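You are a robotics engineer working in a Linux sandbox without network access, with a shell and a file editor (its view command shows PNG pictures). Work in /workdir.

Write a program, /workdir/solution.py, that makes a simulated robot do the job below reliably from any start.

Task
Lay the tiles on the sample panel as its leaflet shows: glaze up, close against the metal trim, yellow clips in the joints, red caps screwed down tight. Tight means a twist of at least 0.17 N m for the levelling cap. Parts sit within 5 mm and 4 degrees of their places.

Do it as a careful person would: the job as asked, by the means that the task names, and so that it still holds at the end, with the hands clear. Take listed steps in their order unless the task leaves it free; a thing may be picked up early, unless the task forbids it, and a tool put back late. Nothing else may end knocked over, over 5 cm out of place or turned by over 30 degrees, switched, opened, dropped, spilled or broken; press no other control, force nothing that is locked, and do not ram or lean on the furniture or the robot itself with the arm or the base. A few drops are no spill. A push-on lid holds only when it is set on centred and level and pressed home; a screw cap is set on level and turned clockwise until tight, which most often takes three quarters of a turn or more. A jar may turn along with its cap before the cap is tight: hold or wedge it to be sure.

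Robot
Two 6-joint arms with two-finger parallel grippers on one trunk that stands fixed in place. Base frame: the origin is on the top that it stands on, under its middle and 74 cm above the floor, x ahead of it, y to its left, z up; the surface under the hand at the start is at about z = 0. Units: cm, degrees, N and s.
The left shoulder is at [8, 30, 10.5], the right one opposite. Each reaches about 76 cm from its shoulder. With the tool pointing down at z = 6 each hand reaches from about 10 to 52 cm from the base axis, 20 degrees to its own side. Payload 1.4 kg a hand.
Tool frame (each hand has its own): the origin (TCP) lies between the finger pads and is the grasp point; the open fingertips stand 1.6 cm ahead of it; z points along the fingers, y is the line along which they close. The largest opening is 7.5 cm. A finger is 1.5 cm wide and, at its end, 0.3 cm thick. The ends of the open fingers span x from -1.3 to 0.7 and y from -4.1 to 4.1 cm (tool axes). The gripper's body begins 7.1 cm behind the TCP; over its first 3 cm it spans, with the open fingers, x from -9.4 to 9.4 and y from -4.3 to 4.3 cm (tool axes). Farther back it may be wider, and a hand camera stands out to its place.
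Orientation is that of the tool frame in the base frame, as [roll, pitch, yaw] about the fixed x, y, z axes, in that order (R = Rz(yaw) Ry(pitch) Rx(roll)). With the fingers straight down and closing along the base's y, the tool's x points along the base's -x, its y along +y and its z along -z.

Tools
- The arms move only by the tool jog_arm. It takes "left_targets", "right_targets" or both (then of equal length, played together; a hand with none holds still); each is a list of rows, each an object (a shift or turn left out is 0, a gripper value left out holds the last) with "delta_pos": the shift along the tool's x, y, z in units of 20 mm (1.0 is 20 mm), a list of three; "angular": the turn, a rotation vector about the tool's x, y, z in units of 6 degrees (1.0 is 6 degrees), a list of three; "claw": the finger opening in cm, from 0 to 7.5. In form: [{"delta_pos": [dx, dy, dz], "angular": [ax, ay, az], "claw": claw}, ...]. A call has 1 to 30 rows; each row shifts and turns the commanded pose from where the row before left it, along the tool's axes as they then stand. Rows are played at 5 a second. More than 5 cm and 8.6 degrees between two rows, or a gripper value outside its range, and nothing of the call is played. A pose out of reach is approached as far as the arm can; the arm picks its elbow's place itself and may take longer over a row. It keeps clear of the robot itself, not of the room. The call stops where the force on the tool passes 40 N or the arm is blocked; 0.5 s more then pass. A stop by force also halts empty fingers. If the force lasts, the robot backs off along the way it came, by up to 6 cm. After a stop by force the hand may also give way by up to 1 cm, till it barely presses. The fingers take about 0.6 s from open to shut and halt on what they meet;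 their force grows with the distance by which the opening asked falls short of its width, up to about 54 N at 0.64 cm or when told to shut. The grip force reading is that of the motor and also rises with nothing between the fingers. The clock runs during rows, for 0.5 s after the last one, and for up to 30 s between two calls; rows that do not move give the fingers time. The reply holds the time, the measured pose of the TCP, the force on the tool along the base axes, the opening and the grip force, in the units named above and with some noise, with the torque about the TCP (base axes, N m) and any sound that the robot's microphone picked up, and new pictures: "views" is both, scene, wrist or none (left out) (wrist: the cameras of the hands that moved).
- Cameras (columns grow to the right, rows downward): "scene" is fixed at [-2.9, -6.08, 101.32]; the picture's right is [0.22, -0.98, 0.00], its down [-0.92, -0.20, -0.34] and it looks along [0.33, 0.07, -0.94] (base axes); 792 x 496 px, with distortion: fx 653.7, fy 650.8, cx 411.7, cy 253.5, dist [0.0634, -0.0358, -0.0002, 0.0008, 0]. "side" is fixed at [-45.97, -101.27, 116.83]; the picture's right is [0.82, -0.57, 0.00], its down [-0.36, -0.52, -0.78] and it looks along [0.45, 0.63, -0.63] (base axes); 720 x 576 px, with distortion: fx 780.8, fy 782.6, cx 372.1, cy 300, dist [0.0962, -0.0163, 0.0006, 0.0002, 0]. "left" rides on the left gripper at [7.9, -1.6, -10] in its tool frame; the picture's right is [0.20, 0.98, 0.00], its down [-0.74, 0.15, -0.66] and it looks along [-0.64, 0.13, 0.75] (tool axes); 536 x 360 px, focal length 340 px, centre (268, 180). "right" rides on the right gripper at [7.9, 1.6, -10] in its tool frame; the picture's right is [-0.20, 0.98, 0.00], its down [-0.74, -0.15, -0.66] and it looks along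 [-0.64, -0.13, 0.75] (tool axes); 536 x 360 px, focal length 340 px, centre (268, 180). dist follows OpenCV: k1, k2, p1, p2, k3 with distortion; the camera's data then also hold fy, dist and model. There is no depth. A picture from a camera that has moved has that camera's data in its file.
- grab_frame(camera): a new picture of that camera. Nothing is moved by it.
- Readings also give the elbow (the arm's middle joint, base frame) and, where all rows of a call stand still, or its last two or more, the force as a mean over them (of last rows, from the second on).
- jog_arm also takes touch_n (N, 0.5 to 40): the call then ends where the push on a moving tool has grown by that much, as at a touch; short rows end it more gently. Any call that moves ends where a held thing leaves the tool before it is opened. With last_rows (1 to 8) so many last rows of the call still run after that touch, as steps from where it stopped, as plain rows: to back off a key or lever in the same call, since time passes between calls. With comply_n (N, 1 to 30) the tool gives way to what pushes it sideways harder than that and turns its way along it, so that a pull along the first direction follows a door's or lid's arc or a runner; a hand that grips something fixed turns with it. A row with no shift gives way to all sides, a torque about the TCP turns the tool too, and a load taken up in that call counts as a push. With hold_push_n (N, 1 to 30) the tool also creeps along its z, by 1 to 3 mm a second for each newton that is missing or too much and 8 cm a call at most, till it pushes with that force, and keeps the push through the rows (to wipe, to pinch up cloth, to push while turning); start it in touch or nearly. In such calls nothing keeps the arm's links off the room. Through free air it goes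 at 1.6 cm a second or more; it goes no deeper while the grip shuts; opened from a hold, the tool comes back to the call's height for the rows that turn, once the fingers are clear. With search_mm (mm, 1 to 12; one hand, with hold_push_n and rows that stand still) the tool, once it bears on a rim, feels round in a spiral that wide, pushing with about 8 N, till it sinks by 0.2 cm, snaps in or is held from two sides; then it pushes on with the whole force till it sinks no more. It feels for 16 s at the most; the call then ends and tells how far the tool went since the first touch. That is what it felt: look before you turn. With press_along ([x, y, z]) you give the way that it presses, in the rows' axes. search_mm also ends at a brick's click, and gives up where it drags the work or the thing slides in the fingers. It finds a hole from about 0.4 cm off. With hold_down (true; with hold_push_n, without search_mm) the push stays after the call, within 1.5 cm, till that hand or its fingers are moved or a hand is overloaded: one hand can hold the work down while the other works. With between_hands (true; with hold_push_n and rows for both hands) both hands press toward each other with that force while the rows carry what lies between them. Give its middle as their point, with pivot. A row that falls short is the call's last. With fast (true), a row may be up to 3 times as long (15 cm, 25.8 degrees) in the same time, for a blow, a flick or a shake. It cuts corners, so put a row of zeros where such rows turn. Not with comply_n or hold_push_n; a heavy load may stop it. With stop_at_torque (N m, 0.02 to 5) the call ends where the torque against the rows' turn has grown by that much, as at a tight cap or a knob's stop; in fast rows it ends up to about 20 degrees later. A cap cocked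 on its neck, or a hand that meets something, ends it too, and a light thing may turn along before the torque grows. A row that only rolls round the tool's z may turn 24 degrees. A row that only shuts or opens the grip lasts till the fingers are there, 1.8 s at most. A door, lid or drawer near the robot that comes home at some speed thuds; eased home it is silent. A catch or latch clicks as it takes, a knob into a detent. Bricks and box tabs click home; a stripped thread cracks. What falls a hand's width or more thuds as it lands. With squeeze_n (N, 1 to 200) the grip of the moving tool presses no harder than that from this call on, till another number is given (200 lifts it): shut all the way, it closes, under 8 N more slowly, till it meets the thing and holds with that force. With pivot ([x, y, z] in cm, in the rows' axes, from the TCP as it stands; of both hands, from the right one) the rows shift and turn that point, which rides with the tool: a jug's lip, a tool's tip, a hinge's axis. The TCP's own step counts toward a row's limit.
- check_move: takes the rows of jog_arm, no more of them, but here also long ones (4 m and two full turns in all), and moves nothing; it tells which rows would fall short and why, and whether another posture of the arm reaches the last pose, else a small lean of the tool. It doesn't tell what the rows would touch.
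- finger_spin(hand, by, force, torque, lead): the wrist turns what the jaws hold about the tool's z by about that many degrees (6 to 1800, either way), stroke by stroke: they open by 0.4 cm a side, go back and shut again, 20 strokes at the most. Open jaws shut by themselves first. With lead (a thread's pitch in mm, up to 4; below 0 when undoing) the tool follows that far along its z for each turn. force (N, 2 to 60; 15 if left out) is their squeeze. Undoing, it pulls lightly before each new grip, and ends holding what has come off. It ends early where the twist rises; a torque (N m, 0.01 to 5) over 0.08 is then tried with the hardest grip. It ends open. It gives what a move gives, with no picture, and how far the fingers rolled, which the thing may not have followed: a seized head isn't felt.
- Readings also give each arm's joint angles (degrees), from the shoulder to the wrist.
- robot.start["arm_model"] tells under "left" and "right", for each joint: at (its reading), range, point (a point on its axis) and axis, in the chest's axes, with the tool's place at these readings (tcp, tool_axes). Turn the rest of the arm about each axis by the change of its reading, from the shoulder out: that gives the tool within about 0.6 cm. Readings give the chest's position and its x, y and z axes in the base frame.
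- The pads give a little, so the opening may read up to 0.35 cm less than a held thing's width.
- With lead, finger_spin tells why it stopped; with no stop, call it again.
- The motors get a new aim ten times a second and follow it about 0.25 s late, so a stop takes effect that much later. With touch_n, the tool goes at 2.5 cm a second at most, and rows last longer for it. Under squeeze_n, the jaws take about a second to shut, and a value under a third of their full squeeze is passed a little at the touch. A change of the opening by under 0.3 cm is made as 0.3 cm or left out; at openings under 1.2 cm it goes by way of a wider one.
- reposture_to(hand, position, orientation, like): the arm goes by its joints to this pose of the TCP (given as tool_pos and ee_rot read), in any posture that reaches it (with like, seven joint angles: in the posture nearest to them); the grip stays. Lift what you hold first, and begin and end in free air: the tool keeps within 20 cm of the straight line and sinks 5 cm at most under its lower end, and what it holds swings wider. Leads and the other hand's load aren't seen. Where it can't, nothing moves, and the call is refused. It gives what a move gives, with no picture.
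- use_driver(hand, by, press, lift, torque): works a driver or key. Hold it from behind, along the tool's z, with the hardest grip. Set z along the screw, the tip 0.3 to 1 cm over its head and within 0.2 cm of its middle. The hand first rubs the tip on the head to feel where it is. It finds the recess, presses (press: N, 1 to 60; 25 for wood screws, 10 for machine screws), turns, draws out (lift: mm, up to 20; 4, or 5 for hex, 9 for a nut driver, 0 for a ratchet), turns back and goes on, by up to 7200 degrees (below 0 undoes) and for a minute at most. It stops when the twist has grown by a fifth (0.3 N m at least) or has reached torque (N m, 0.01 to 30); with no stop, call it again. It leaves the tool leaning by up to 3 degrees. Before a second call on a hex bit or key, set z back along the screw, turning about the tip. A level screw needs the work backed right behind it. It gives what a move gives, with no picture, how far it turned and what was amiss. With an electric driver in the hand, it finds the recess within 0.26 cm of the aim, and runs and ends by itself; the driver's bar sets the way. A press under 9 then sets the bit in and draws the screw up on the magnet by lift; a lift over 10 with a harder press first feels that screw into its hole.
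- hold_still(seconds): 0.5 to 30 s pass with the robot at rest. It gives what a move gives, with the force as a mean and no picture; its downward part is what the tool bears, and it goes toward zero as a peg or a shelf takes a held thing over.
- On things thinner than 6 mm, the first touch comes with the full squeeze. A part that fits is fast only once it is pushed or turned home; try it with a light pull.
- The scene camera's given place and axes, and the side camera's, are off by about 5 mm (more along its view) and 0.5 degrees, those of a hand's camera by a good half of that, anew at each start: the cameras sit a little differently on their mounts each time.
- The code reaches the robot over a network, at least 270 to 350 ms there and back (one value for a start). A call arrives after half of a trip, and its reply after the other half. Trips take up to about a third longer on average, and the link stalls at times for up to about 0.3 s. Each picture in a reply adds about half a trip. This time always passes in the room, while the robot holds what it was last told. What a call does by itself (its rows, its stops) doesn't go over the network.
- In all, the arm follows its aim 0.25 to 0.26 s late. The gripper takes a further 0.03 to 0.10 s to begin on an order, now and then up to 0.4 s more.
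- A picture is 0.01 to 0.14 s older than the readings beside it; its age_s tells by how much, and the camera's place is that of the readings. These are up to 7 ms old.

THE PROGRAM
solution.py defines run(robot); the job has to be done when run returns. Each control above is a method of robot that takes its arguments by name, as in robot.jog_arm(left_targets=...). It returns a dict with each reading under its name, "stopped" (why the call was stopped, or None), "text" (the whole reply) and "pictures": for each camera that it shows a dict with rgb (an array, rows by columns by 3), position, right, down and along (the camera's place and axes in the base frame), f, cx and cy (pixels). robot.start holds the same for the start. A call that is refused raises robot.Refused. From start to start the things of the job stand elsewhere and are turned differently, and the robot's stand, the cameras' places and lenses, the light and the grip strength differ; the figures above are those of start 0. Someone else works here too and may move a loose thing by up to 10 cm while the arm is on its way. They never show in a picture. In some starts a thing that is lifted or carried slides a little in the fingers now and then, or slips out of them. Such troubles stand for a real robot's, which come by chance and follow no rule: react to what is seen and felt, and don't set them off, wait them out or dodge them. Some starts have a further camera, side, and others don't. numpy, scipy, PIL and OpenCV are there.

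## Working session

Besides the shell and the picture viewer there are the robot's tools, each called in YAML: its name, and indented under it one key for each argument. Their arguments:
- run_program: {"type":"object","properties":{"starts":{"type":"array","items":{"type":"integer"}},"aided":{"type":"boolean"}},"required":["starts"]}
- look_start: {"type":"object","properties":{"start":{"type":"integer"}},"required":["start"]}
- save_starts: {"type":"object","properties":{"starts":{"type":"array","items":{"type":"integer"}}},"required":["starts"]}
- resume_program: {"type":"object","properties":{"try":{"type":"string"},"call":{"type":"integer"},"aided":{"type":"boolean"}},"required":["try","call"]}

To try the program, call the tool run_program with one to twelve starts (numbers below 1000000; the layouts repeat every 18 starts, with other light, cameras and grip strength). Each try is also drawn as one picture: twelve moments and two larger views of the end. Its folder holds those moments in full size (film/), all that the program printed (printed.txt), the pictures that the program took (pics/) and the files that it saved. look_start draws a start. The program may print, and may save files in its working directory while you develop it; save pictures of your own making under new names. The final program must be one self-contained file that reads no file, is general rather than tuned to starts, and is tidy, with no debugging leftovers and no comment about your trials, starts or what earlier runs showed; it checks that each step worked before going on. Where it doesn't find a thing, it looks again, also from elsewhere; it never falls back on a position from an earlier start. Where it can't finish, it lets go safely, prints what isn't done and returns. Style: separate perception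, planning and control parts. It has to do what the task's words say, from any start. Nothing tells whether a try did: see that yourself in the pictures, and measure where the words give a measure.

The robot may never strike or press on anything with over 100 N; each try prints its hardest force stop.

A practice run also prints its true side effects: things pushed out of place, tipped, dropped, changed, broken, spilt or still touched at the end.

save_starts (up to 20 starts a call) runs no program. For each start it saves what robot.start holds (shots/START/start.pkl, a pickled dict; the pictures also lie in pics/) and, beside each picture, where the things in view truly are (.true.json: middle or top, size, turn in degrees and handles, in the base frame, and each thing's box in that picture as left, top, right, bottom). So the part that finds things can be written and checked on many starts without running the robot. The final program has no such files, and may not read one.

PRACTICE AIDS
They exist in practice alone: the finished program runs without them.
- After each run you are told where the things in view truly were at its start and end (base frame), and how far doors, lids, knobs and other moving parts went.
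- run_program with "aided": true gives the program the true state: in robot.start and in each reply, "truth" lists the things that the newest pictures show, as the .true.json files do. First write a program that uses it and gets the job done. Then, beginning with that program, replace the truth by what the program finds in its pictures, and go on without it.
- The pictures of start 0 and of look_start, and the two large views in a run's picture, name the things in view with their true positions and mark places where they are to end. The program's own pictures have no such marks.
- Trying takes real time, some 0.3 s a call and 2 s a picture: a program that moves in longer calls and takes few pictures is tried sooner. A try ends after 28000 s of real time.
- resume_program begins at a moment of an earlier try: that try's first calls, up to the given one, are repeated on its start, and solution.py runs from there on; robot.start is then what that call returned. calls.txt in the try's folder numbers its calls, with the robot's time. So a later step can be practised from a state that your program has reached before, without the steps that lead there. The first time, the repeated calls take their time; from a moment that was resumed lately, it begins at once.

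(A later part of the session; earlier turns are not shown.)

```bash
cd /workdir; cat src/70_job.py
```

```text
# ======================================================================================
# The job
# ======================================================================================

class Job:
    """Works through the leaflet, checking each step and trying it again after a setback."""

    ATTEMPTS = 8
    TIGHT, TIGHT_ENOUGH, TURN_BACK = 0.38, 0.27, (4.5 * DEG, 4.0 * DEG)
    AROUND_CAP = 2 * NECK_RADIUS + 1.8

    def __init__(self, robot):
        self.link = Link(robot)
        self.bench = Bench(Calibration(robot.start))
        self.planner, self.eyes = Planner(self.bench), Eyes(self.link, self.bench)
        self.arms = {hand: Arm(self.link, hand, self.planner) for hand in HANDS}
        self.slots, self.upset, self.viewed_from = leaflet(), False, []

    # ---- The whole ----

    def work(self):
        self.persist(self.prepare)
        for count in range(len(self.slots)):
            self.persist(self.fill_all, self.slots[:count + 1])

    def persist(self, step, *arguments):
        for _ in range(self.ATTEMPTS):
            try:
                if self.upset:
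                    self.recover()
                return step(*arguments)
            except SETBACKS as setback:
                print(f"Setback: {setback}.")
                self.upset = True
        raise Setback("a step fails again and again")

    def fill_all(self, slots):
        for slot in slots:
            if not slot.done:
                self.fill(slot)

    def fill(self, slot):
        set_down, finish = {"tile": (self.lay_tile, self.align_tile), "clip": (self.lay_clip, self.slide_clip),
                            "cap": (self.lay_cap, self.tighten)}[slot.kind.shape]
        arm = None if slot.part is not None else self.fetch(slot)
        if arm is not None:
            set_down(arm, slot)
        finish(slot)
        slot.done = True

    def recover(self):
        """Starts afresh from a look over the bench. Clips that no tile holds yet are checked again."""
        for arm in self.arms.values():
            self.free(arm)
        self.scan()
        if not any(self.bench.on_panel(part.middle) for part in self.bench.loose(GREEN) + self.bench.loose(WHITE)):
            for slot, cover in zip(self.slots, self.slots[2:]):
                slot.done &= slot.kind is not CLIP or cover.part is not None
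        self.upset = False

    def free(self, arm):
        """Gets a hand empty and clear of the work, whatever it was doing."""
        if arm.parked:
            return
        arm.relax()
        if arm.load is None and arm.opening > 1:
            arm.grip(min(arm.opening + 0.8, WIDEST))
        arm.rise(2.5)
        arm.command = arm.reading
        if arm.load is not None and arm.load.kind is not CLIP and arm.opening < 0.6:
            arm.let_go(sure=False)
        if arm.load is not None:
            with contextlib.suppress(*SETBACKS):
                self.eyes.look(arm)
            self.put_aside(arm, arm.hand)

    def leave(self):
        """Ends with both hands empty and away from the work."""
        for arm in self.arms.values():
            for _ in range(3):
                with contextlib.suppress(*SETBACKS):
                    self.free(arm)
                    arm.park()

    # ---- Looking ----

    def use(self, hand):
        """That hand's arm, with the other one out of its way."""
        for other in HANDS:
            if other != hand:
                self.arms[other].park()
        return self.arms[hand]

    def scan(self, anew=False):
        """Looks over the whole bench with both arms aside."""
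        for arm in self.arms.values():
            arm.park()
        view = self.eyes.scene(self.link.picture("scene"), self.arms.values())
        self.eyes.find_panel(view, anew)
        if anew:
            self.bench.board = self.bench.panel
        self.eyes.find_loose_parts(view)

    def prepare(self):
        """Finds the kit, and learns how each arm and its camera stand to the panel."""
        start = self.link.robot.start["pictures"]
        self.eyes.find_panel(self.eyes.scene(start["scene"], self.arms.values()), anew=True)
        self.bench.board = self.bench.panel
        for hand, arm in self.arms.items():
            self.eyes.learn_mount(arm, start[hand])
        self.scan(anew=True)
        for hand in ("right", "left"):
            self.calibrate(self.use(hand))

    def calibrate(self, arm):
        side, seen = SIDE[arm.hand], 0
        stations = [(-11, 5, -10, 15), (-9, 2, -70, 15), (-12, 8, 30, 0), (-13, 0, -35, 30), (-8, 9, 0, 15)]
        for x, y, heading, lean in stations:
            target = apply(self.bench.panel, (x, PANEL_MIDDLE[1] + side * y, RIB_TOP))
            options = self.planner.viewpoints(arm.hand, target, side * heading * DEG, lean * DEG, 9.0)
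            if options:
                arm.go_to(options[0][1], claw=WIDEST if seen == 0 else 4.0 / seen)
                seen += self.eyes.look(arm, learn_mount=True).shows_panel
            if seen == 3:
                return
        if seen == 0:
            raise Setback(f"the {arm.hand} hand does not see the panel")

    def views_of(self, point, distance):
        """Views of a point from near by, without end, as far as can be from sides not used before."""
        def repeats(tool):
            return sum(norm(point - target) < 2 and angle_between(tool, former) < 40 * DEG
                       for target, former in self.viewed_from)

        options = [(cost + 0.04 * norm(point - arm.chain.base) + 0.5 * arm.parked, arm.hand, tool)
                   for arm in self.arms.values()
                   for cost, tool in self.planner.viewpoints(arm.hand, point, distance=distance)]
        while options:
            _, hand, tool = min(options, key=lambda option: option[0] + 9 * repeats(option[2]))
            self.viewed_from.append((point, tool))
            arm = self.use(hand)
            arm.go_to(tool, claw=WIDEST)
            view = self.eyes.look(arm)
            self.eyes.detect(view)
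            yield view

    def inspect(self, part):
        """Measures a part from near by, or strikes it off the list if it is not there."""
        for view in itertools.islice(self.views_of(part.middle, 7.5), 3):
            if part.sure or self.eyes.measure(view, part):
                return
        self.bench.parts.remove(part)

    def survey(self, kind):
        """Measures the loose parts of a kind; tiles on their rack are measured as they are taken.
        While none is known, the hands' cameras search the bench."""
        for place in (None, *itertools.product((-30, -12), np.arange(-48, 20, 13))):
            if place is not None:
                for view in itertools.islice(self.views_of(apply(self.bench.board, (*place, RACK_TOP)), 13), 1):
                    for pose in itertools.islice(self.eyes.sightings(view, kind), 2):
                        self.bench.note(kind, pose, False)
            while doubtful := [part for part in self.bench.loose(kind) if not (part.sure or self.bench.on_rack(part))]:
                self.inspect(doubtful[0])
            if self.bench.loose(kind):
                return
        raise Setback(f"no loose {kind.name} is found")

    # ---- Fetching a part ----

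    def fetch(self, slot):
        """Takes a part for the slot into a hand that can lay it, and gives that arm; gives None if
        a part lies there already."""
        waiting = [slot] + [other for other in self.slots
                            if other.kind is slot.kind and other.part is None and other is not slot]
        for _ in range(5):
            self.survey(slot.kind)
            for part in self.bench.loose(slot.kind):
                if self.planner.nearly_laid(slot, part):
                    slot.take_in(part)
                    return None
            part, hand, grip, relative = self.planner.choose(waiting)
            if hand is not None:
                return self.take(self.use(hand), part, grip, relative)
            self.make_reachable(part, self.planner.helper(slot))
        raise Setback(f"no {slot.kind.name} can be brought to its place")

    def make_reachable(self, part, helper):
        """Stands a part up or hands it over by way of the bench, or else clears the room around it."""
        neighbours = sorted((other for other in self.bench.parts
                             if other.loose and norm(other.middle - part.middle) < 9),
                            key=lambda other: norm(other.middle - part.middle))
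        for other in neighbours:
            if not other.sure:
                return self.inspect(other)
        for other in neighbours:
            detour = self.planner.detour(other, helper)
            if detour is not None:
                return self.put_aside(self.take(self.use(detour[0]), other, *detour[1:]), helper)
        part.sure = False
        raise Setback(f"a {part.kind.name} lies where no hand can take it")

    def take(self, arm, part, grip, relative):
        """Measures a part from above, grips it and lifts it. A tile that the fingertips hold too
        high or too low is gripped once more."""
        part.grips_tried.append((arm.hand, grip))
        arm.go_to(backed(part.pose @ relative, Planner.HOVER), claw=grip.opening)
        for _ in range(3):
            if not self.eyes.measure(self.eyes.look(arm), part):
                part.sure = False
                raise Setback(f"the {part.kind.name} is not where it was")
            tool = part.pose @ relative
            hover = backed(tool, Planner.HOVER)
            if norm(step_between(arm.tool, hover)[:3]) < 1.5:
                break
            arm.go_to(hover)
        arm.glide(hover, backed(tool, 1.2))
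        arm.correct()
        self.close_on(arm, part, grip, tool)
        if part.kind.shape == "tile":
            self.eyes.look(arm)
            too_high = fingertip_level(inv(arm.in_hand)) - fingertip_level(grip.pose)
            if abs(too_high) > 0.25:
                arm.let_go(sure=True)
                arm.grip(grip.opening)
                tool = shifted(tool, -np.clip(too_high, -0.6, 0.5) * EZ)
                self.close_on(arm, part, grip, tool)
        away = -0.5 * self.bench.panel[:3, 0] * (part.kind is CLIP and self.bench.on_panel(part.middle))
        lift = (2.2 if part.kind.shape == "tile" else 1.5) * EZ
        arm.glide(shifted(tool, away), shifted(tool, away + lift), speed=0.6)
        self.eyes.look(arm)
        return arm

    def close_on(self, arm, part, grip, tool):
        arm.glide(tool, speed=0.6)
        arm.settle(tool, 0.12, tries=1)
        arm.grip(0.0)
        if not grip.width - 0.5 < arm.opening < grip.width + 0.4:
            part.sure = False
            arm.grip(grip.opening)
            raise Setback(f"the fingers miss the {part.kind.name}")
        arm.hold(part, inv(grip.pose), tool)

    def put_aside(self, arm, helper):
        """Sets the held part down upright in a free place, or else back where it was."""
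        part, opening = arm.load, min(arm.opening + 1.5, WIDEST)
        pose = self.planner.aside(arm.hand, part, inv(arm.in_hand), opening, helper)
        tool = arm.taken_at if pose is None else pose @ inv(arm.in_hand)
        arm.go_to(shifted(tool, 2 * EZ))
        arm.glide(shifted(tool, 0.7 * EZ))
        arm.correct()
        arm.glide(shifted(tool, -0.2 * EZ), speed=0.3, wait=1)
        arm.relax()
        arm.let_go(sure=False)
        arm.grip(opening)
        arm.rise(3.0)

    def bring(self, arm, slot, offset):
        """Carries the held part to an offset from where it is to be set down, and measures there
        how it is held. Gives the pose to set it down in, in the panel's frame."""
        pose = None
        for arrived in (False, True, True, True):
            obstacles = Obstacles(self.bench, slot.beneath())
            option = self.planner.lay(arm.hand, slot, inv(arm.in_hand), arm.opening, obstacles, 0.1, pose)
            if option is None:
                raise Setback(f"the {slot.kind.name} cannot be laid as it is held")
            pose, local = option[1], inv(self.bench.panel) @ option[1]
            off = step_between(self.bench.panel @ shifted(local, offset), arm.load.pose)
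            if arrived and norm(off[:3]) < 1.0 and norm(off[3:]) < 6 * DEG:
                return local
            goal = self.holding(arm, shifted(local, offset))
            arm.go_to(goal, by=self.planner.carrying(arm.hand, slot, arm.tool, goal))
            self.eyes.look(arm)
        raise Setback(f"the {slot.kind.name} does not come to its place")

    def holding(self, arm, local):
        """The tool's pose that gives the held part this pose in the panel's frame."""
        return self.bench.panel @ local @ inv(arm.in_hand)

    def release(self, arm, slot, level, opening):
        """Lets go of a part that stands level in its slot, or short of it."""
        slot.take_in(arm.load)
        arm.let_go(sure=True)
        slot.part.pose = flat_pose(np.r_[slot.part.pose[:2, 3], level], yaw_of(slot.part.pose))
        arm.grip(opening)

    def confirm(self, slot):
        """Looks at a laid part from other sides, after it did not show as expected."""
        within = 0.7, 0.7, 0.85 * (slot.kind is CAP)
        for view in itertools.islice(self.views_of(slot.part.middle, 7.5), 3):
            if self.eyes.locate(view, slot.part, within)[:2].max() < 0.1:
                return
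        raise self.vacate(slot, "is not seen where it was laid")

    def vacate(self, slot, fault):
        """Counts the slot's part as loose again, and gives the setback to raise."""
        slot.part.sure = False
        slot.clear()
        return Setback(f"the {slot} {fault}")

    # ---- Tiles ----

    def lay_tile(self, arm, slot):
        """Moves the tile to the left just above the ribs, which it might catch on, until it meets the
        trim or its neighbour. Sets it down there, a finger's room short of its place."""
        local, left = self.bring(arm, slot, np.array([0, -Planner.TILE_ASIDE, 2.0])), self.bench.panel[:3, 1]

        def at(aside, height):
            return self.holding(arm, shifted(local, (0, aside, height)))

        def lower(aside, height, press):
            if arm.advance(at(aside, height), -EZ, press, 1.2) > 0.35:
                raise Setback(f"the {slot} does not go down")

        arm.correct(0.7)
        lower(-Planner.TILE_ASIDE, 0.5, 0.0)
        contact = (TRIM_GAP, JOINT)[slot.column] + 0.08
        arm.feel(at(contact, 0.4), left)
        pose = arm.tool @ arm.in_hand
        unseen = contact - (pose - self.bench.panel @ local)[:3, 3] @ left
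        arm.in_hand = inv(arm.tool) @ shifted(pose, unseen * left)
        arm.glide(at(0, 0.4), speed=0.4)
        arm.settle(at(0, 0.4), 0.12, tries=2)
        lower(0, 0.2, 0.3)
        arm.relax()
        self.release(arm, slot, RIB_TOP, TILE[0] + 0.7)
        arm.rise(1.8)

    def align_tile(self, slot):
        for _ in range(2):
            self.push_home(slot, 0)
            self.push_home(slot, 1)
            shift, turn = self.bench.offset(slot, slot.part)
            if shift[0] > -0.25 and abs(turn) < 1.5 * DEG:
                return
        if shift[0] < -0.45 or abs(turn) > 3 * DEG:
            raise Setback(f"the {slot} lies askew")

    def push_home(self, slot, axis):
        """Pushes a tile or clip with shut fingers towards the far trim (axis 0) or the left trim
        (axis 1), until a look across that axis shows it at its place."""
        part, within = slot.part, ((0.6, 0.3 * (slot.kind is CLIP), 0), (0.25, 1.2, 0))[axis]
        leads = (0.0, 0.7) if part.kind is CLIP else (0.35, (1.4, 1.7)[axis])
        extra, expected = 0.35 * (part.kind is CLIP or (slot.row, slot.column)[axis] == 0), None
        confirmed = False
        for tolerance in np.linspace((0.12, 0.22)[axis], 0.4, 6):
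            arm, direction, touching, _ = self.plan_push(slot, axis, self.arms.values())
            self.use(arm.hand).go_to(shifted(touching, 2.5 * EZ - 0.6 * direction), claw=0.0)
            confirmed = self.eyes.locate(self.eyes.look(arm), part, within)[axis] > 0.08 and not confirmed
            if confirmed:
                self.confirm(slot)
                continue
            if part.kind is CLIP and abs(self.bench.offset(slot, part)[0][1]) > 0.3:
                raise self.vacate(slot, "stands beside its lane")
            _, direction, touching, gap = self.plan_push(slot, axis, [arm])
            if gap < tolerance:
                return
            extra += 0.0 if expected is None else np.clip(gap - expected, 0, 0.3)
            arm.correct()
            arm.glide(shifted(touching, 1.2 * EZ - 0.6 * direction), shifted(touching, -0.6 * direction), speed=0.7)
            arm.correct()
            expected = arm.advance(shifted(touching, (gap + extra) * direction), direction, *leads)
            moved = min(-self.bench.offset(slot, part)[0][axis], gap + extra - expected)
            part.pose = shifted(part.pose, moved * direction)
            arm.rise(2.0, -0.5 * direction)
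        raise self.vacate(slot, "does not come to its place")

    def plan_push(self, slot, axis, arms):
        """The arm and direction of a push, the tool's pose at first touch, and the way to go from there.
        A tile that lies askew is pushed nearer to the end that lags."""
        part, panel = slot.part, self.bench.panel
        shift, turn = self.bench.offset(slot, part)
        gap, aside = -shift[axis], 0.0
        if part.kind.shape == "tile" and axis == 0 and abs(turn) > 0.8 * DEG:
            aside = np.clip(21 * turn / max(gap, 0.01), -5.5, 5.5)
        size = STEM if part.kind is CLIP else TILE
        contact = part.pose[:3, 3] + panel[:3, :3] @ rotation(turn * EZ) @ (aside * EY - np.eye(3)[axis] * size / 2)
        gap += aside * turn
        for arm in sorted(arms, key=lambda arm: arm.parked):
            tool = self.planner.pusher(arm.hand, part, contact, panel[:3, axis], gap, arm.tool)
            if tool is not None:
                return arm, panel[:3, axis], tool, gap
        raise Setback(f"the {slot} cannot be reached for a push")

    # ---- Clips ----

    def lay_clip(self, arm, slot):
        """Sets the clip down with one side of its foot on the rib beside its lane, so that the other
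        side drops into the lane. Takes it again, moves it over until that side meets the opposite rib,
        and lets it fall flat."""
        local = shifted(self.bring(arm, slot, np.array([0, 0.3, 1.6])), (0, 0.3, RIB_TOP - SLAB_TOP + 0.1))
        across, tool = self.bench.panel[:3, 1], self.holding(arm, local)
        arm.correct()
        arm.glide(tool, speed=0.4)
        arm.settle(tool, 0.12, tries=1)
        self.release(arm, slot, SLAB_TOP, 0.9)
        slot.part.pose = self.bench.panel @ make_pose((local[0, 3], *slot.pose[1:3, 3]))
        arm.relax()
        arm.grip(0.0)
        arm.glide(shifted(arm.tool, -0.9 * across), shifted(arm.tool, -0.45 * across), speed=0.25)
        arm.grip(1.4)
        arm.rise(3.2)

    def slide_clip(self, slot):
        self.push_home(slot, 0)

    # ---- Caps ----

    def lay_cap(self, arm, slot):
        """Lowers the cap over the stem, circling a little if it catches, until it rests on the thread."""
        local = self.bring(arm, slot, (STEM_TOP - TILE_TOP + 0.9) * EZ)
        local[:2, 3] = (local + inv(self.bench.panel) @ slot.under.part.pose)[:2, 3] / 2

        def at(level):
            return self.holding(arm, shifted(local, (level - TILE_TOP) * EZ))

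        arm.correct()
        arm.glide(at(STEM_TOP + 0.4), speed=0.5)
        arm.settle(at(STEM_TOP + 0.4))
        for level in np.linspace(STEM_TOP, THREAD_START - 0.3, 4)[1:]:
            for radius in (0.0, 0.3, 0.6):
                circle = [shifted(at(level), offset) for offset in ring(radius, 0, 6) if radius]
                arm.glide(*circle, at(level), speed=0.35, wait=1)
                if (arm.tool @ arm.in_hand)[2, 3] < max(level, THREAD_START) + 0.4:
                    break
            else:
                raise Setback("the cap does not go over the stem")
        arm.relax()
        self.release(arm, slot, THREAD_START, self.AROUND_CAP)

    def check_cap(self, arm, slot):
        """The level of a cap's underside, by a look at it."""
        if self.eyes.locate(self.eyes.look(arm), slot.part, (0.25, 0.25, 0.85)).max() > 0.3:
            tool = arm.tool
            self.confirm(slot)
            self.use(arm.hand).go_to(tool, claw=self.AROUND_CAP)
        if norm(self.bench.offset(slot, slot.part)[0][:2]) > 0.8:
            raise self.vacate(slot, "stands beside its stem")
        return slot.part.pose[2, 3]

    def tighten(self, slot):
        """Screws the cap down stroke by stroke until the twist shows that it is tight. That twists the
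        clip in its lane, so a column's last cap is turned a little back with all that it clamps."""
        hand, lean, headings = self.planner.strokes(slot, self.AROUND_CAP)
        arm = self.use(hand)
        arm.go_to(screwing(slot.part.pose[:3, 3], slot.part.pose[2, 3] + 0.3, headings[0], lean), claw=self.AROUND_CAP)
        level = np.clip(self.check_cap(arm, slot), TILE_TOP, THREAD_START)
        screw = Screwing(arm, slot.part.pose[:3, 3], level, lean, headings, self.bench.panel[:3, 0])
        peak, strained = 0.0, 0
        while peak < (self.TIGHT if strained < 3 else self.TIGHT_ENOUGH):
            if screw.turned > ((level - TILE_TOP) / THREAD_PITCH + 1.6) * 360 * DEG:
                if level > TILE_TOP + 0.45 or strained:
                    raise Setback(f"the {slot} does not become tight")
                screw.take_hold(self.AROUND_CAP)
                arm.hold(slot.part, inv(arm.tool) @ slot.part.pose, arm.tool)
                raise self.vacate(slot, "has missed the thread and is taken off")
            screw.take_hold(self.AROUND_CAP)
            if screw.stroke():
                peak = max(peak, screw.strain(self.TIGHT, self.TURN_BACK[slot.column] * slot.row))
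                strained += peak > 0.15
            arm.grip(self.AROUND_CAP)
            slot.part.pose[2, 3] = screw.level
        if self.check_cap(arm, slot) > TILE_TOP + 0.45:
            raise Setback(f"the {slot} binds above the tiles")
        arm.rise(2.0)


def run(robot):
    job = Job(robot)
    try:
        job.work()
    except Setback as setback:
        print(f"Giving up: {setback}.")
    job.leave()
    undone = [str(slot) for slot in job.slots if not slot.done]
    print("Not done: " + "; ".join(undone) + "." if undone else "All tiles, clips and caps are in place.")
```

```bash
cd /workdir; cat src/60_control.py; cat src/20_kit.py
```

```text
# ======================================================================================
# Control
# ======================================================================================

class Link:
    """The robot and its newest readings."""

    def __init__(self, robot):
        self.robot, self.readings, self.tools = robot, {}, {}
        self.take_in(robot.start)

    def take_in(self, reply):
        self.readings.update(reply)
        for hand in HANDS:
            if f"{hand}_ee_rot" in reply:
                roll, pitch, yaw = np.array(reply[f"{hand}_ee_rot"]) * DEG
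                turn = rotation(yaw * EZ) @ rotation(pitch * EY) @ rotation(roll * EX)
                self.tools[hand] = make_pose(reply[f"{hand}_tool_pos"], turn)

    def call(self, control, **arguments):
        try:
            reply = getattr(self.robot, control)(**arguments)
        except self.robot.Refused as refusal:
            raise Setback(f"{control} is refused: {refusal}") from refusal
        self.take_in(reply)
        return reply

    def picture(self, camera):
        return self.call("grab_frame", camera=camera)["pictures"][camera]


def paced(poses, speed):
    """One pose a row along a run of poses, easing in and out. speed is in cm a row."""
    steps = np.array([step_between(first, second) for first, second in zip(poses, poses[1:])])
    efforts = np.maximum(norm(steps[:, :3], axis=1) / speed, norm(steps[:, 3:], axis=1) / (7.5 * DEG))
    marks = np.r_[0, np.cumsum(efforts + 1e-9)]
    if marks[-1] < 0.5:
        return [poses[-1]]
    strides = np.r_[0.5, np.ones(int(np.ceil(max(0, marks[-1] - 0.9)))), 0.4]
    places = np.interp(np.cumsum(strides) / strides.sum() * marks[-1], marks, np.arange(len(poses)))
    return [between(poses[int(p)], poses[int(p) + 1], p % 1) for p in places[:-1]] + [poses[-1]]


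class Arm:
    """One arm. Its methods take true poses of the tool; the command is kept in the readings' terms."""

    def __init__(self, link, hand, planner):
        self.link, self.hand, self.planner = link, hand, planner
        self.calibration, self.chain = planner.calibration, planner.chains[hand]
        self.command, self.trim = self.reading, np.zeros(6)
        self.load, self.in_hand, self.taken_at = None, np.eye(4), None

    @property
    def reading(self):
        return self.link.tools[self.hand]

    @property
    def angles(self):
        return np.array(self.link.readings[f"{self.hand}_joint angles"])[self.chain.used] * DEG

    @property
    def opening(self):
        return float(self.link.readings[f"{self.hand}_grip_width"])

    @property
    def twist(self):
        """The torque on the tool about the vertical, against a clockwise turn."""
        return float(self.link.readings[f"{self.hand}_torque"][2])

    @property
    def tool(self):
        return self.calibration.tool(self.hand, self.angles, self.reading)

    @property
    def parked(self):
        return np.abs(self.angles - self.planner.parked(self.hand)).max() < 5 * DEG

    @property
    def held_up(self):
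        lag = step_between(self.reading, self.command)
        return norm(lag[:3]) > 1.5 or norm(lag[3:]) > 4 * DEG

    def hulls(self):
        """Rough convex pieces of the whole arm."""
        points, ball = self.chain.forward(self.angles)[1], box((-3.5,) * 3, (3.5,) * 3)
        links = [np.vstack([first + ball, second + ball]) for first, second in zip(points, points[1:])]
        return links + [apply(self.reading, gripper_points(WIDEST))]

    def play(self, commands, claw=None, claw_row=0, **options):
        """Sends the commands, one a row. Gives why the robot stopped, or None."""
        rows = []
        for before, after in zip([self.command] + commands, commands):
            step = step_between(np.eye(4), inv(before) @ after)
            rows.append({"delta_pos": (step[:3] / 2).tolist(), "angular": (step[3:] / (6 * DEG)).tolist()})
        if claw is not None:
            rows[min(claw_row, len(rows) - 1)]["claw"] = float(np.clip(claw, 0, WIDEST))
        for first in range(0, len(rows), 30):
            reply = self.link.call("jog_arm", **{f"{self.hand}_targets": rows[first:first + 30]}, **options)
            self.command = commands[first:first + 30][-1]
            stop = reply["stopped"] or "out of reach" in reply["text"] and self.held_up and "a pose is out of reach"
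            if stop:
                self.command, self.trim = self.reading, np.zeros(6)
                if self.load is not None and "left the tool" in stop:
                    self.let_go(sure=False)
                return stop
        return None

    def hold(self, part, in_hand, taken_at):
        """Notes that a part is in the hand."""
        self.load, self.in_hand, self.taken_at, part.held = part, in_hand, taken_at, True

    def let_go(self, sure):
        """Notes that the load is no longer in the hand."""
        part, self.load = self.load, None
        part.pose, part.held, part.sure = self.tool @ self.in_hand, False, sure

    def run(self, commands, claw=None, **options):
        stop = self.play(commands, claw, **options)
        if stop:
            raise Setback(f"the {self.hand} arm stopped: {stop}")

    def commands_for(self, tools):
        angles = self.angles
        for tool in tools:
            angles = self.calibration.angles_for(self.hand, tool, angles)
            if angles is None or self.chain.slack(angles) < -2.5 * DEG:
                raise Setback(f"a pose is out of the {self.hand} arm's reach")
            yield nudged(self.chain.forward(angles)[0], self.trim)

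    def glide(self, *tools, speed=1.0, claw=None, wait=0):
        """Moves in straight lines through the poses, and stays for so many rows."""
        commands = [self.command]
        for command in self.commands_for(tools):
            commands += paced([commands[-1], command], speed)
        self.run(commands[1:] + commands[-1:] * wait, claw)

    def sweep(self, tools, claw=None, **options):
        """Moves through closely spaced poses without a halt. Gives why the robot stopped, or None."""
        return self.play(paced([self.command, *self.commands_for(tools)], 1.0), claw, **options)

    def rise(self, height, aside=np.zeros(3)):
        """Moves aside and then up, leaning the tool if the wrist cannot keep its turn."""
        start = shifted(self.reading, aside)
        top = self.chain.forward(self.chain.nearest(shifted(start, height * EZ), self.angles))[0]
        start, top = nudged(start, self.trim), nudged(top, self.trim)
        self.run(paced([self.command, start], 0.6) + paced([start, top], 1.0))

    def settle(self, tool, tolerance=0.08, tries=3):
        """Trims the command until the tool stands at a pose in free air."""
        for _ in range(tries):
            error = step_between(self.tool, tool)
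            if norm(error[:2]) < tolerance and abs(error[2]) < 1.5 * tolerance and norm(error[3:]) < 0.8 * DEG:
                return
            self.correct(0.8)
            self.glide(tool)

    def correct(self, gain=1.0):
        """Notes how far the tool trails its command in free air, for the moves that follow."""
        if self.held_up:
            raise Setback(f"the {self.hand} hand is held up")
        self.trim = self.trim + gain * (step_between(self.reading, self.command) - self.trim)

    def advance(self, tool, direction, least, most):
        """Pushes on to a pose. The arm gives like a spring, so the command leads the tool by at least
        and at most so much. Gives how far the tool stays short."""
        ahead = least
        while True:
            self.glide(shifted(tool, ahead * direction), speed=0.35)
            short = (tool - self.tool)[:3, 3] @ direction
            if short < 0.07 or ahead + short > most - 0.1:
                return short
            ahead = min(most - short, ahead + short + 0.05)

    def feel(self, tool, direction):
        """Goes along a level direction until something near a pose holds the tool back. Short steps
        let it keep that pose's height."""
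        ahead = past = (self.tool - tool)[:3, 3] @ direction
        sunk, stalls = 0.0, 0
        for _ in range(12):
            former, ahead = past, min(ahead + 0.42, past + 0.95)
            self.glide(shifted(tool, ahead * direction - sunk * EZ), speed=0.4)
            past, risen = (self.tool - tool)[:3, 3] @ direction, (self.tool - tool)[2, 3]
            if past > 0.9:
                break
            stalls = stalls + 1 if ahead - past > 0.85 and past - former < 0.05 else 0
            resisted = ahead - past > 0.75 or ahead - past > 0.45 and past - former < 0.15
            if stalls > 1 or resisted and past > -0.7 and ahead > 0.1:
                return
            sunk += max(0.9 * risen, 0.4 * risen)
        raise Setback(f"the {self.hand} hand feels nothing in its way")

    def relax(self):
        """Takes the command back to where the tool is, so that it presses on nothing."""
        self.run(paced([self.command, self.reading], 1.0))
        self.trim = np.zeros(6)

    def grip(self, opening, **options):
        self.run([self.command], opening, **options)

    def travel(self, *stations, claw=None):
        """Goes over all things through some postures."""
        start = self.chain.inverse(self.command, self.angles)
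        openings = np.unique(np.linspace(self.opening, self.opening if claw is None else claw, 3).round(1))
        body = [gripper_points(opening) for opening in openings]
        if self.load is not None:
            sag = 0.7 * (self.load.kind.shape == "tile")
            body.append(apply(self.in_hand, part_points(self.load.kind) - sag * EZ))
        runs = self.planner.path(self.hand, [self.angles if start is None else start, *stations], np.vstack(body))
        commands, starts = [self.command], []
        for postures in runs:
            starts.append(len(commands))
            if len(postures):
                poses = [commands[-1]] + [self.chain.forward(angles)[0] for angles in postures[1:]]
                commands += paced(poses, 3.0 if len(postures) > 8 else 1.6)
        self.trim = np.zeros(6)
        self.run(commands[1:] + commands[-1:], claw, claw_row=starts[1] if starts[1] > 1 else 0)
        self.command = between(self.command, self.reading, 0.3)
        self.correct(0.3)

    def go_to(self, tool, claw=None, by=()):
        angles = self.planner.posture(self.hand, tool)
        if angles is None:
            raise Setback(f"a pose is out of the {self.hand} arm's reach")
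        self.travel(*by, angles, claw=claw)

    def park(self):
        if not self.parked:
            self.travel(self.planner.parked(self.hand))


class Screwing:
    """Turns a cap clockwise about its stem, in strokes between the first and the last of some headings.
    The hand bears down lightly, which keeps the clip's foot in its lane, and towards the far trim, so that
    the stem does not open the joint. The tiles give way under a tight cap, so it then bears harder."""

    STEP, PRESS, LEAD = 3 * DEG, 0.35, 0.55

    def __init__(self, arm, place, level, lean, headings, to_trim):
        self.arm, self.place, self.start_level, self.lean = arm, place + 0.1 * to_trim, level, lean
        self.bearing = to_trim - EZ
        self.first, self.last = headings[0], headings[-1]
        self.heading, self.turned = self.first, 0.0

    @property
    def level(self):
        return max(TILE_TOP, self.start_level - THREAD_PITCH * self.turned / (2 * np.pi))

    def tool(self):
        return screwing(self.place, self.level - 0.05, self.heading, self.lean)

    def turn_to(self, heading, holding):
        """The tool's poses on the way to a heading; the cap follows if it is held."""
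        for step in np.linspace(self.heading, heading, 2 + int(abs(heading - self.heading) / (10 * DEG)))[1:]:
            self.heading, self.turned = step, self.turned + holding * (self.heading - step)
            yield shifted(self.tool(), self.PRESS * holding * self.bearing)

    def take_hold(self, opening):
        stop = self.arm.sweep(self.turn_to(self.first, False), opening)
        if stop:
            raise Setback(f"the {self.arm.hand} arm stopped: {stop}")
        self.arm.correct(0.6)
        self.arm.settle(self.tool(), 0.12, tries=2)
        self.arm.grip(0.0)
        if abs(self.arm.opening - 2 * NECK_RADIUS) > 0.45:
            raise Setback("the fingers miss the cap")

    def stroke(self):
        """Turns to the end of the stroke. Tells whether the cap resisted on the way."""
        stop = self.arm.sweep(self.turn_to(self.last, True), stop_at_torque=0.14)
        if stop:
            short = (yaw_of(self.arm.tool @ inv(self.tool())) + np.pi / 2) % (2 * np.pi) - np.pi / 2
            self.heading, self.turned = self.heading + short, self.turned - short
        return bool(stop)

    def strain(self, twist, back):
        """Turns on in small steps until the twist is reached, the stroke ends or the cap proves to run
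        freely. Then unwinds the wrist and turns back by that much. Gives the highest twist."""
        twists, lead = [0.0], self.LEAD * self.bearing
        while self.heading > self.last and twists[-1] < twist and (len(twists) < 7 or max(twists[-6:]) > 0.12):
            tools = self.turn_to(self.heading - self.STEP, True)
            self.arm.glide(*(shifted(tool, lead * (max(twists) > 0.12)) for tool in tools), wait=3)
            twists.append(self.arm.twist)
        if max(twists) > 0.12:
            unwound = self.heading + yaw_of(self.arm.reading @ inv(self.arm.command)) + back
            self.arm.glide(*(shifted(tool, lead) for tool in self.turn_to(unwound, False)), wait=2)
            self.arm.relax()
        return max(twists)


# ======================================================================================
# The kit, the leaflet and the gripper
# ======================================================================================

# The panel's frame: origin under the inner corner of the trim, at the height of the bench,
# x towards the far trim and y towards the left trim.
BOARD_TOP, RACK_TOP, SLAB_TOP, RIB_TOP, TRIM_TOP = 0.9, 1.7, 3.13, 3.43, 4.4
PANEL_LOW, PANEL_HIGH = np.array([-18.6, -31.75, BOARD_TOP]), np.array([1.3, 1.25, SLAB_TOP])
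PANEL_MIDDLE = np.r_[(PANEL_LOW + PANEL_HIGH)[:2] / 2, RIB_TOP]
BOARD = np.array([-27.7, -57.25, 0]), np.array([2.3, 26.75, BOARD_TOP])
RACKS, RACK_PLACES = (12.25, -42.75), (-1.1, -9.3, -17.5)
RAILS = [(np.array([-20.5, y - 0.6, 0]), np.array([1.8, y + 0.6, RACK_TOP]))
         for y in np.add.outer(RACKS, (-5, 5)).ravel()]
TRIMS = (((0, -31.42, SLAB_TOP), (1, 1, TRIM_TOP)), ((-18.07, 0, SLAB_TOP), (1, 1, TRIM_TOP)))
RIB_ENDS, RIB_WIDTH, RIB_PITCH = (-18.07, -0.08), 0.36, 0.75
RIBS = np.concatenate([np.linspace(*group) for group in (
    (-0.28, -3.09, 5), (-6.08, -9.10, 5), (-12.08, -18.40, 8), (-21.39, -24.40, 5), (-27.40, -31.04, 6))])
LANES = (-4.6, -10.6, -19.9, -25.9)

# Each part's frame has its origin in the middle of its underside, with z up.
TILE = np.array([5.0, 15.0, 0.9])
GLAZE_START, GLAZE_ROUNDING = 0.58, 0.05
TILE_TOP = RIB_TOP + TILE[2]
FOOT = np.array([3.6, 2.4, 0.15])
STEM = np.array([0.2, 1.0, 4.0])
CAP_HEIGHT, SKIRT_RADIUS, SKIRT_RIM, NECK_RADIUS, NECK_START, BORE_RADIUS = 3.0, 1.88, 0.3, 1.25, 1.5, 0.62
CAP_LYING, STEM_TOP = 102, SLAB_TOP + STEM[2]
THREAD_START, THREAD_PITCH = 5.2, 0.3
JOINT, TRIM_GAP = 0.3, 0.03


def standing(size):
    return np.array([-size[0] / 2, -size[1] / 2, 0]), np.array([size[0] / 2, size[1] / 2, size[2]])


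class Kind:
    """A sort of part: its colour, its convex pieces, and the boxes that hide what is behind it."""

    def __init__(self, name, shape, colour, pieces, boxes):
        self.name, self.shape, self.colour, self.pieces, self.boxes = name, shape, colour, pieces, boxes
        self.corners = np.vstack(pieces)
        self.count, self.edge_noise = (3, 2.0) if shape == "tile" else (4, 1.2)
        self.middle = np.array([0, 0, 0.4 * self.corners[:, 2].max()])


GREEN, WHITE = (Kind(f"{colour} tile", "tile", colour, [box(*standing(TILE))], [standing(TILE)])
                for colour in ("green", "white"))
CLIP = Kind("clip", "clip", "yellow", [box(*standing(FOOT)), box(*standing(STEM))], [standing(FOOT), standing(STEM)])
CAP = Kind("cap", "cap", "red",
           [np.vstack([ring(SKIRT_RADIUS, 0), ring(SKIRT_RADIUS, SKIRT_RIM), ring(NECK_RADIUS, NECK_START)]),
            np.vstack([ring(NECK_RADIUS, NECK_START), ring(NECK_RADIUS, CAP_HEIGHT)])],
           [standing((3.6, 3.6, 1.0)), standing((2.5, 2.5, CAP_HEIGHT))])
KINDS = (GREEN, WHITE, CLIP, CAP)


def footprint(kind):
    """Points spread under a standing part."""
    reach = kind.corners.max(0)
    return np.array([(x, y, 0) for x in np.linspace(-reach[0], reach[0], 5)
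                     for y in np.linspace(-reach[1], reach[1], 15 if kind.shape == "tile" else 5)])


class Slot:
    """The place of one part on the panel."""

    def __init__(self, kind, row, column, position, under=None):
        self.kind, self.row, self.column, self.pose = kind, row, column, make_pose(position)
        self.under, self.part, self.done = under, None, False

    def take_in(self, part):
        self.part, part.slot = part, self

    def clear(self):
        self.part.slot, self.part, self.done = None, None, False

    def beneath(self):
        return [] if self.under is None else [self.under.part]

    def __str__(self):
        return f"{self.kind.name} of row {self.row + 1}, {HANDS[self.column]}"


def leaflet():
    """The slots in the leaflet's order: chequered rows from the far trim on, each followed
    by the two clips of its joint, and last a cap for each clip."""
    slots, caps = [], []
    for row in range(3):
        x = -TRIM_GAP - TILE[0] / 2 - row * (TILE[0] + JOINT)
        for column in range(2):
            y = -TRIM_GAP - TILE[1] / 2 - column * (TILE[1] + JOINT)
            slots.append(Slot((GREEN, WHITE)[(row + column) % 2], row, column, (x, y, RIB_TOP)))
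        for column in range(2 if row < 2 else 0):
            joint = x - (TILE[0] + JOINT) / 2, LANES[2 * column + row]
            slots.append(Slot(CLIP, row, column, (*joint, SLAB_TOP)))
            caps.append(Slot(CAP, row, column, (*joint, TILE_TOP), under=slots[-1]))
    return slots + caps


# A finger in the tool's frame, y counted outward from its pad: the corners of its outline
# as the hand's camera sees it, and its sections as (z, least x, thickness there, greatest thickness).
FINGERTIP, BLADE, WIDEST = 1.5, 0.66, 7.5
FINGER_OUTLINE = np.array([(-3.74, 0.15, -2.13), (-0.62, -0.01, 1.40), (0.65, 0.02, 1.50),
                           (0.65, 0.29, 1.50), (0.66, 0.77, -1.21), (0.64, 2.07, -4.26)])
FINGER_SECTIONS = ((FINGERTIP, -0.62, 0.3, 0.3), (-1.2, -2.95, 0.5, 0.8), (-2.2, -3.85, 0.6, 1.2),
                   (-5.0, -7.4, 1.8, 2.45), (-7.1, -9.4, 2.6, 2.6))
PALM = (-9.4, -4.3, -10.1), (0.7, 4.3, -7.1)
CAMERA_BODY = (6.5, -3.2, -12.6), (9.6, 3.2, -9.0)


def finger_pieces(opening):
    """The convex pieces of both fingers."""
    sections = [np.array([(BLADE, 0, z), (BLADE, thick, z), (back, thin, z), (back, 0, z)]) + opening / 2 * EY
                for z, back, thin, thick in FINGER_SECTIONS]
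    return [np.vstack(pair) * (1, side, 1) for side in (1, -1) for pair in zip(sections, sections[1:])]
```

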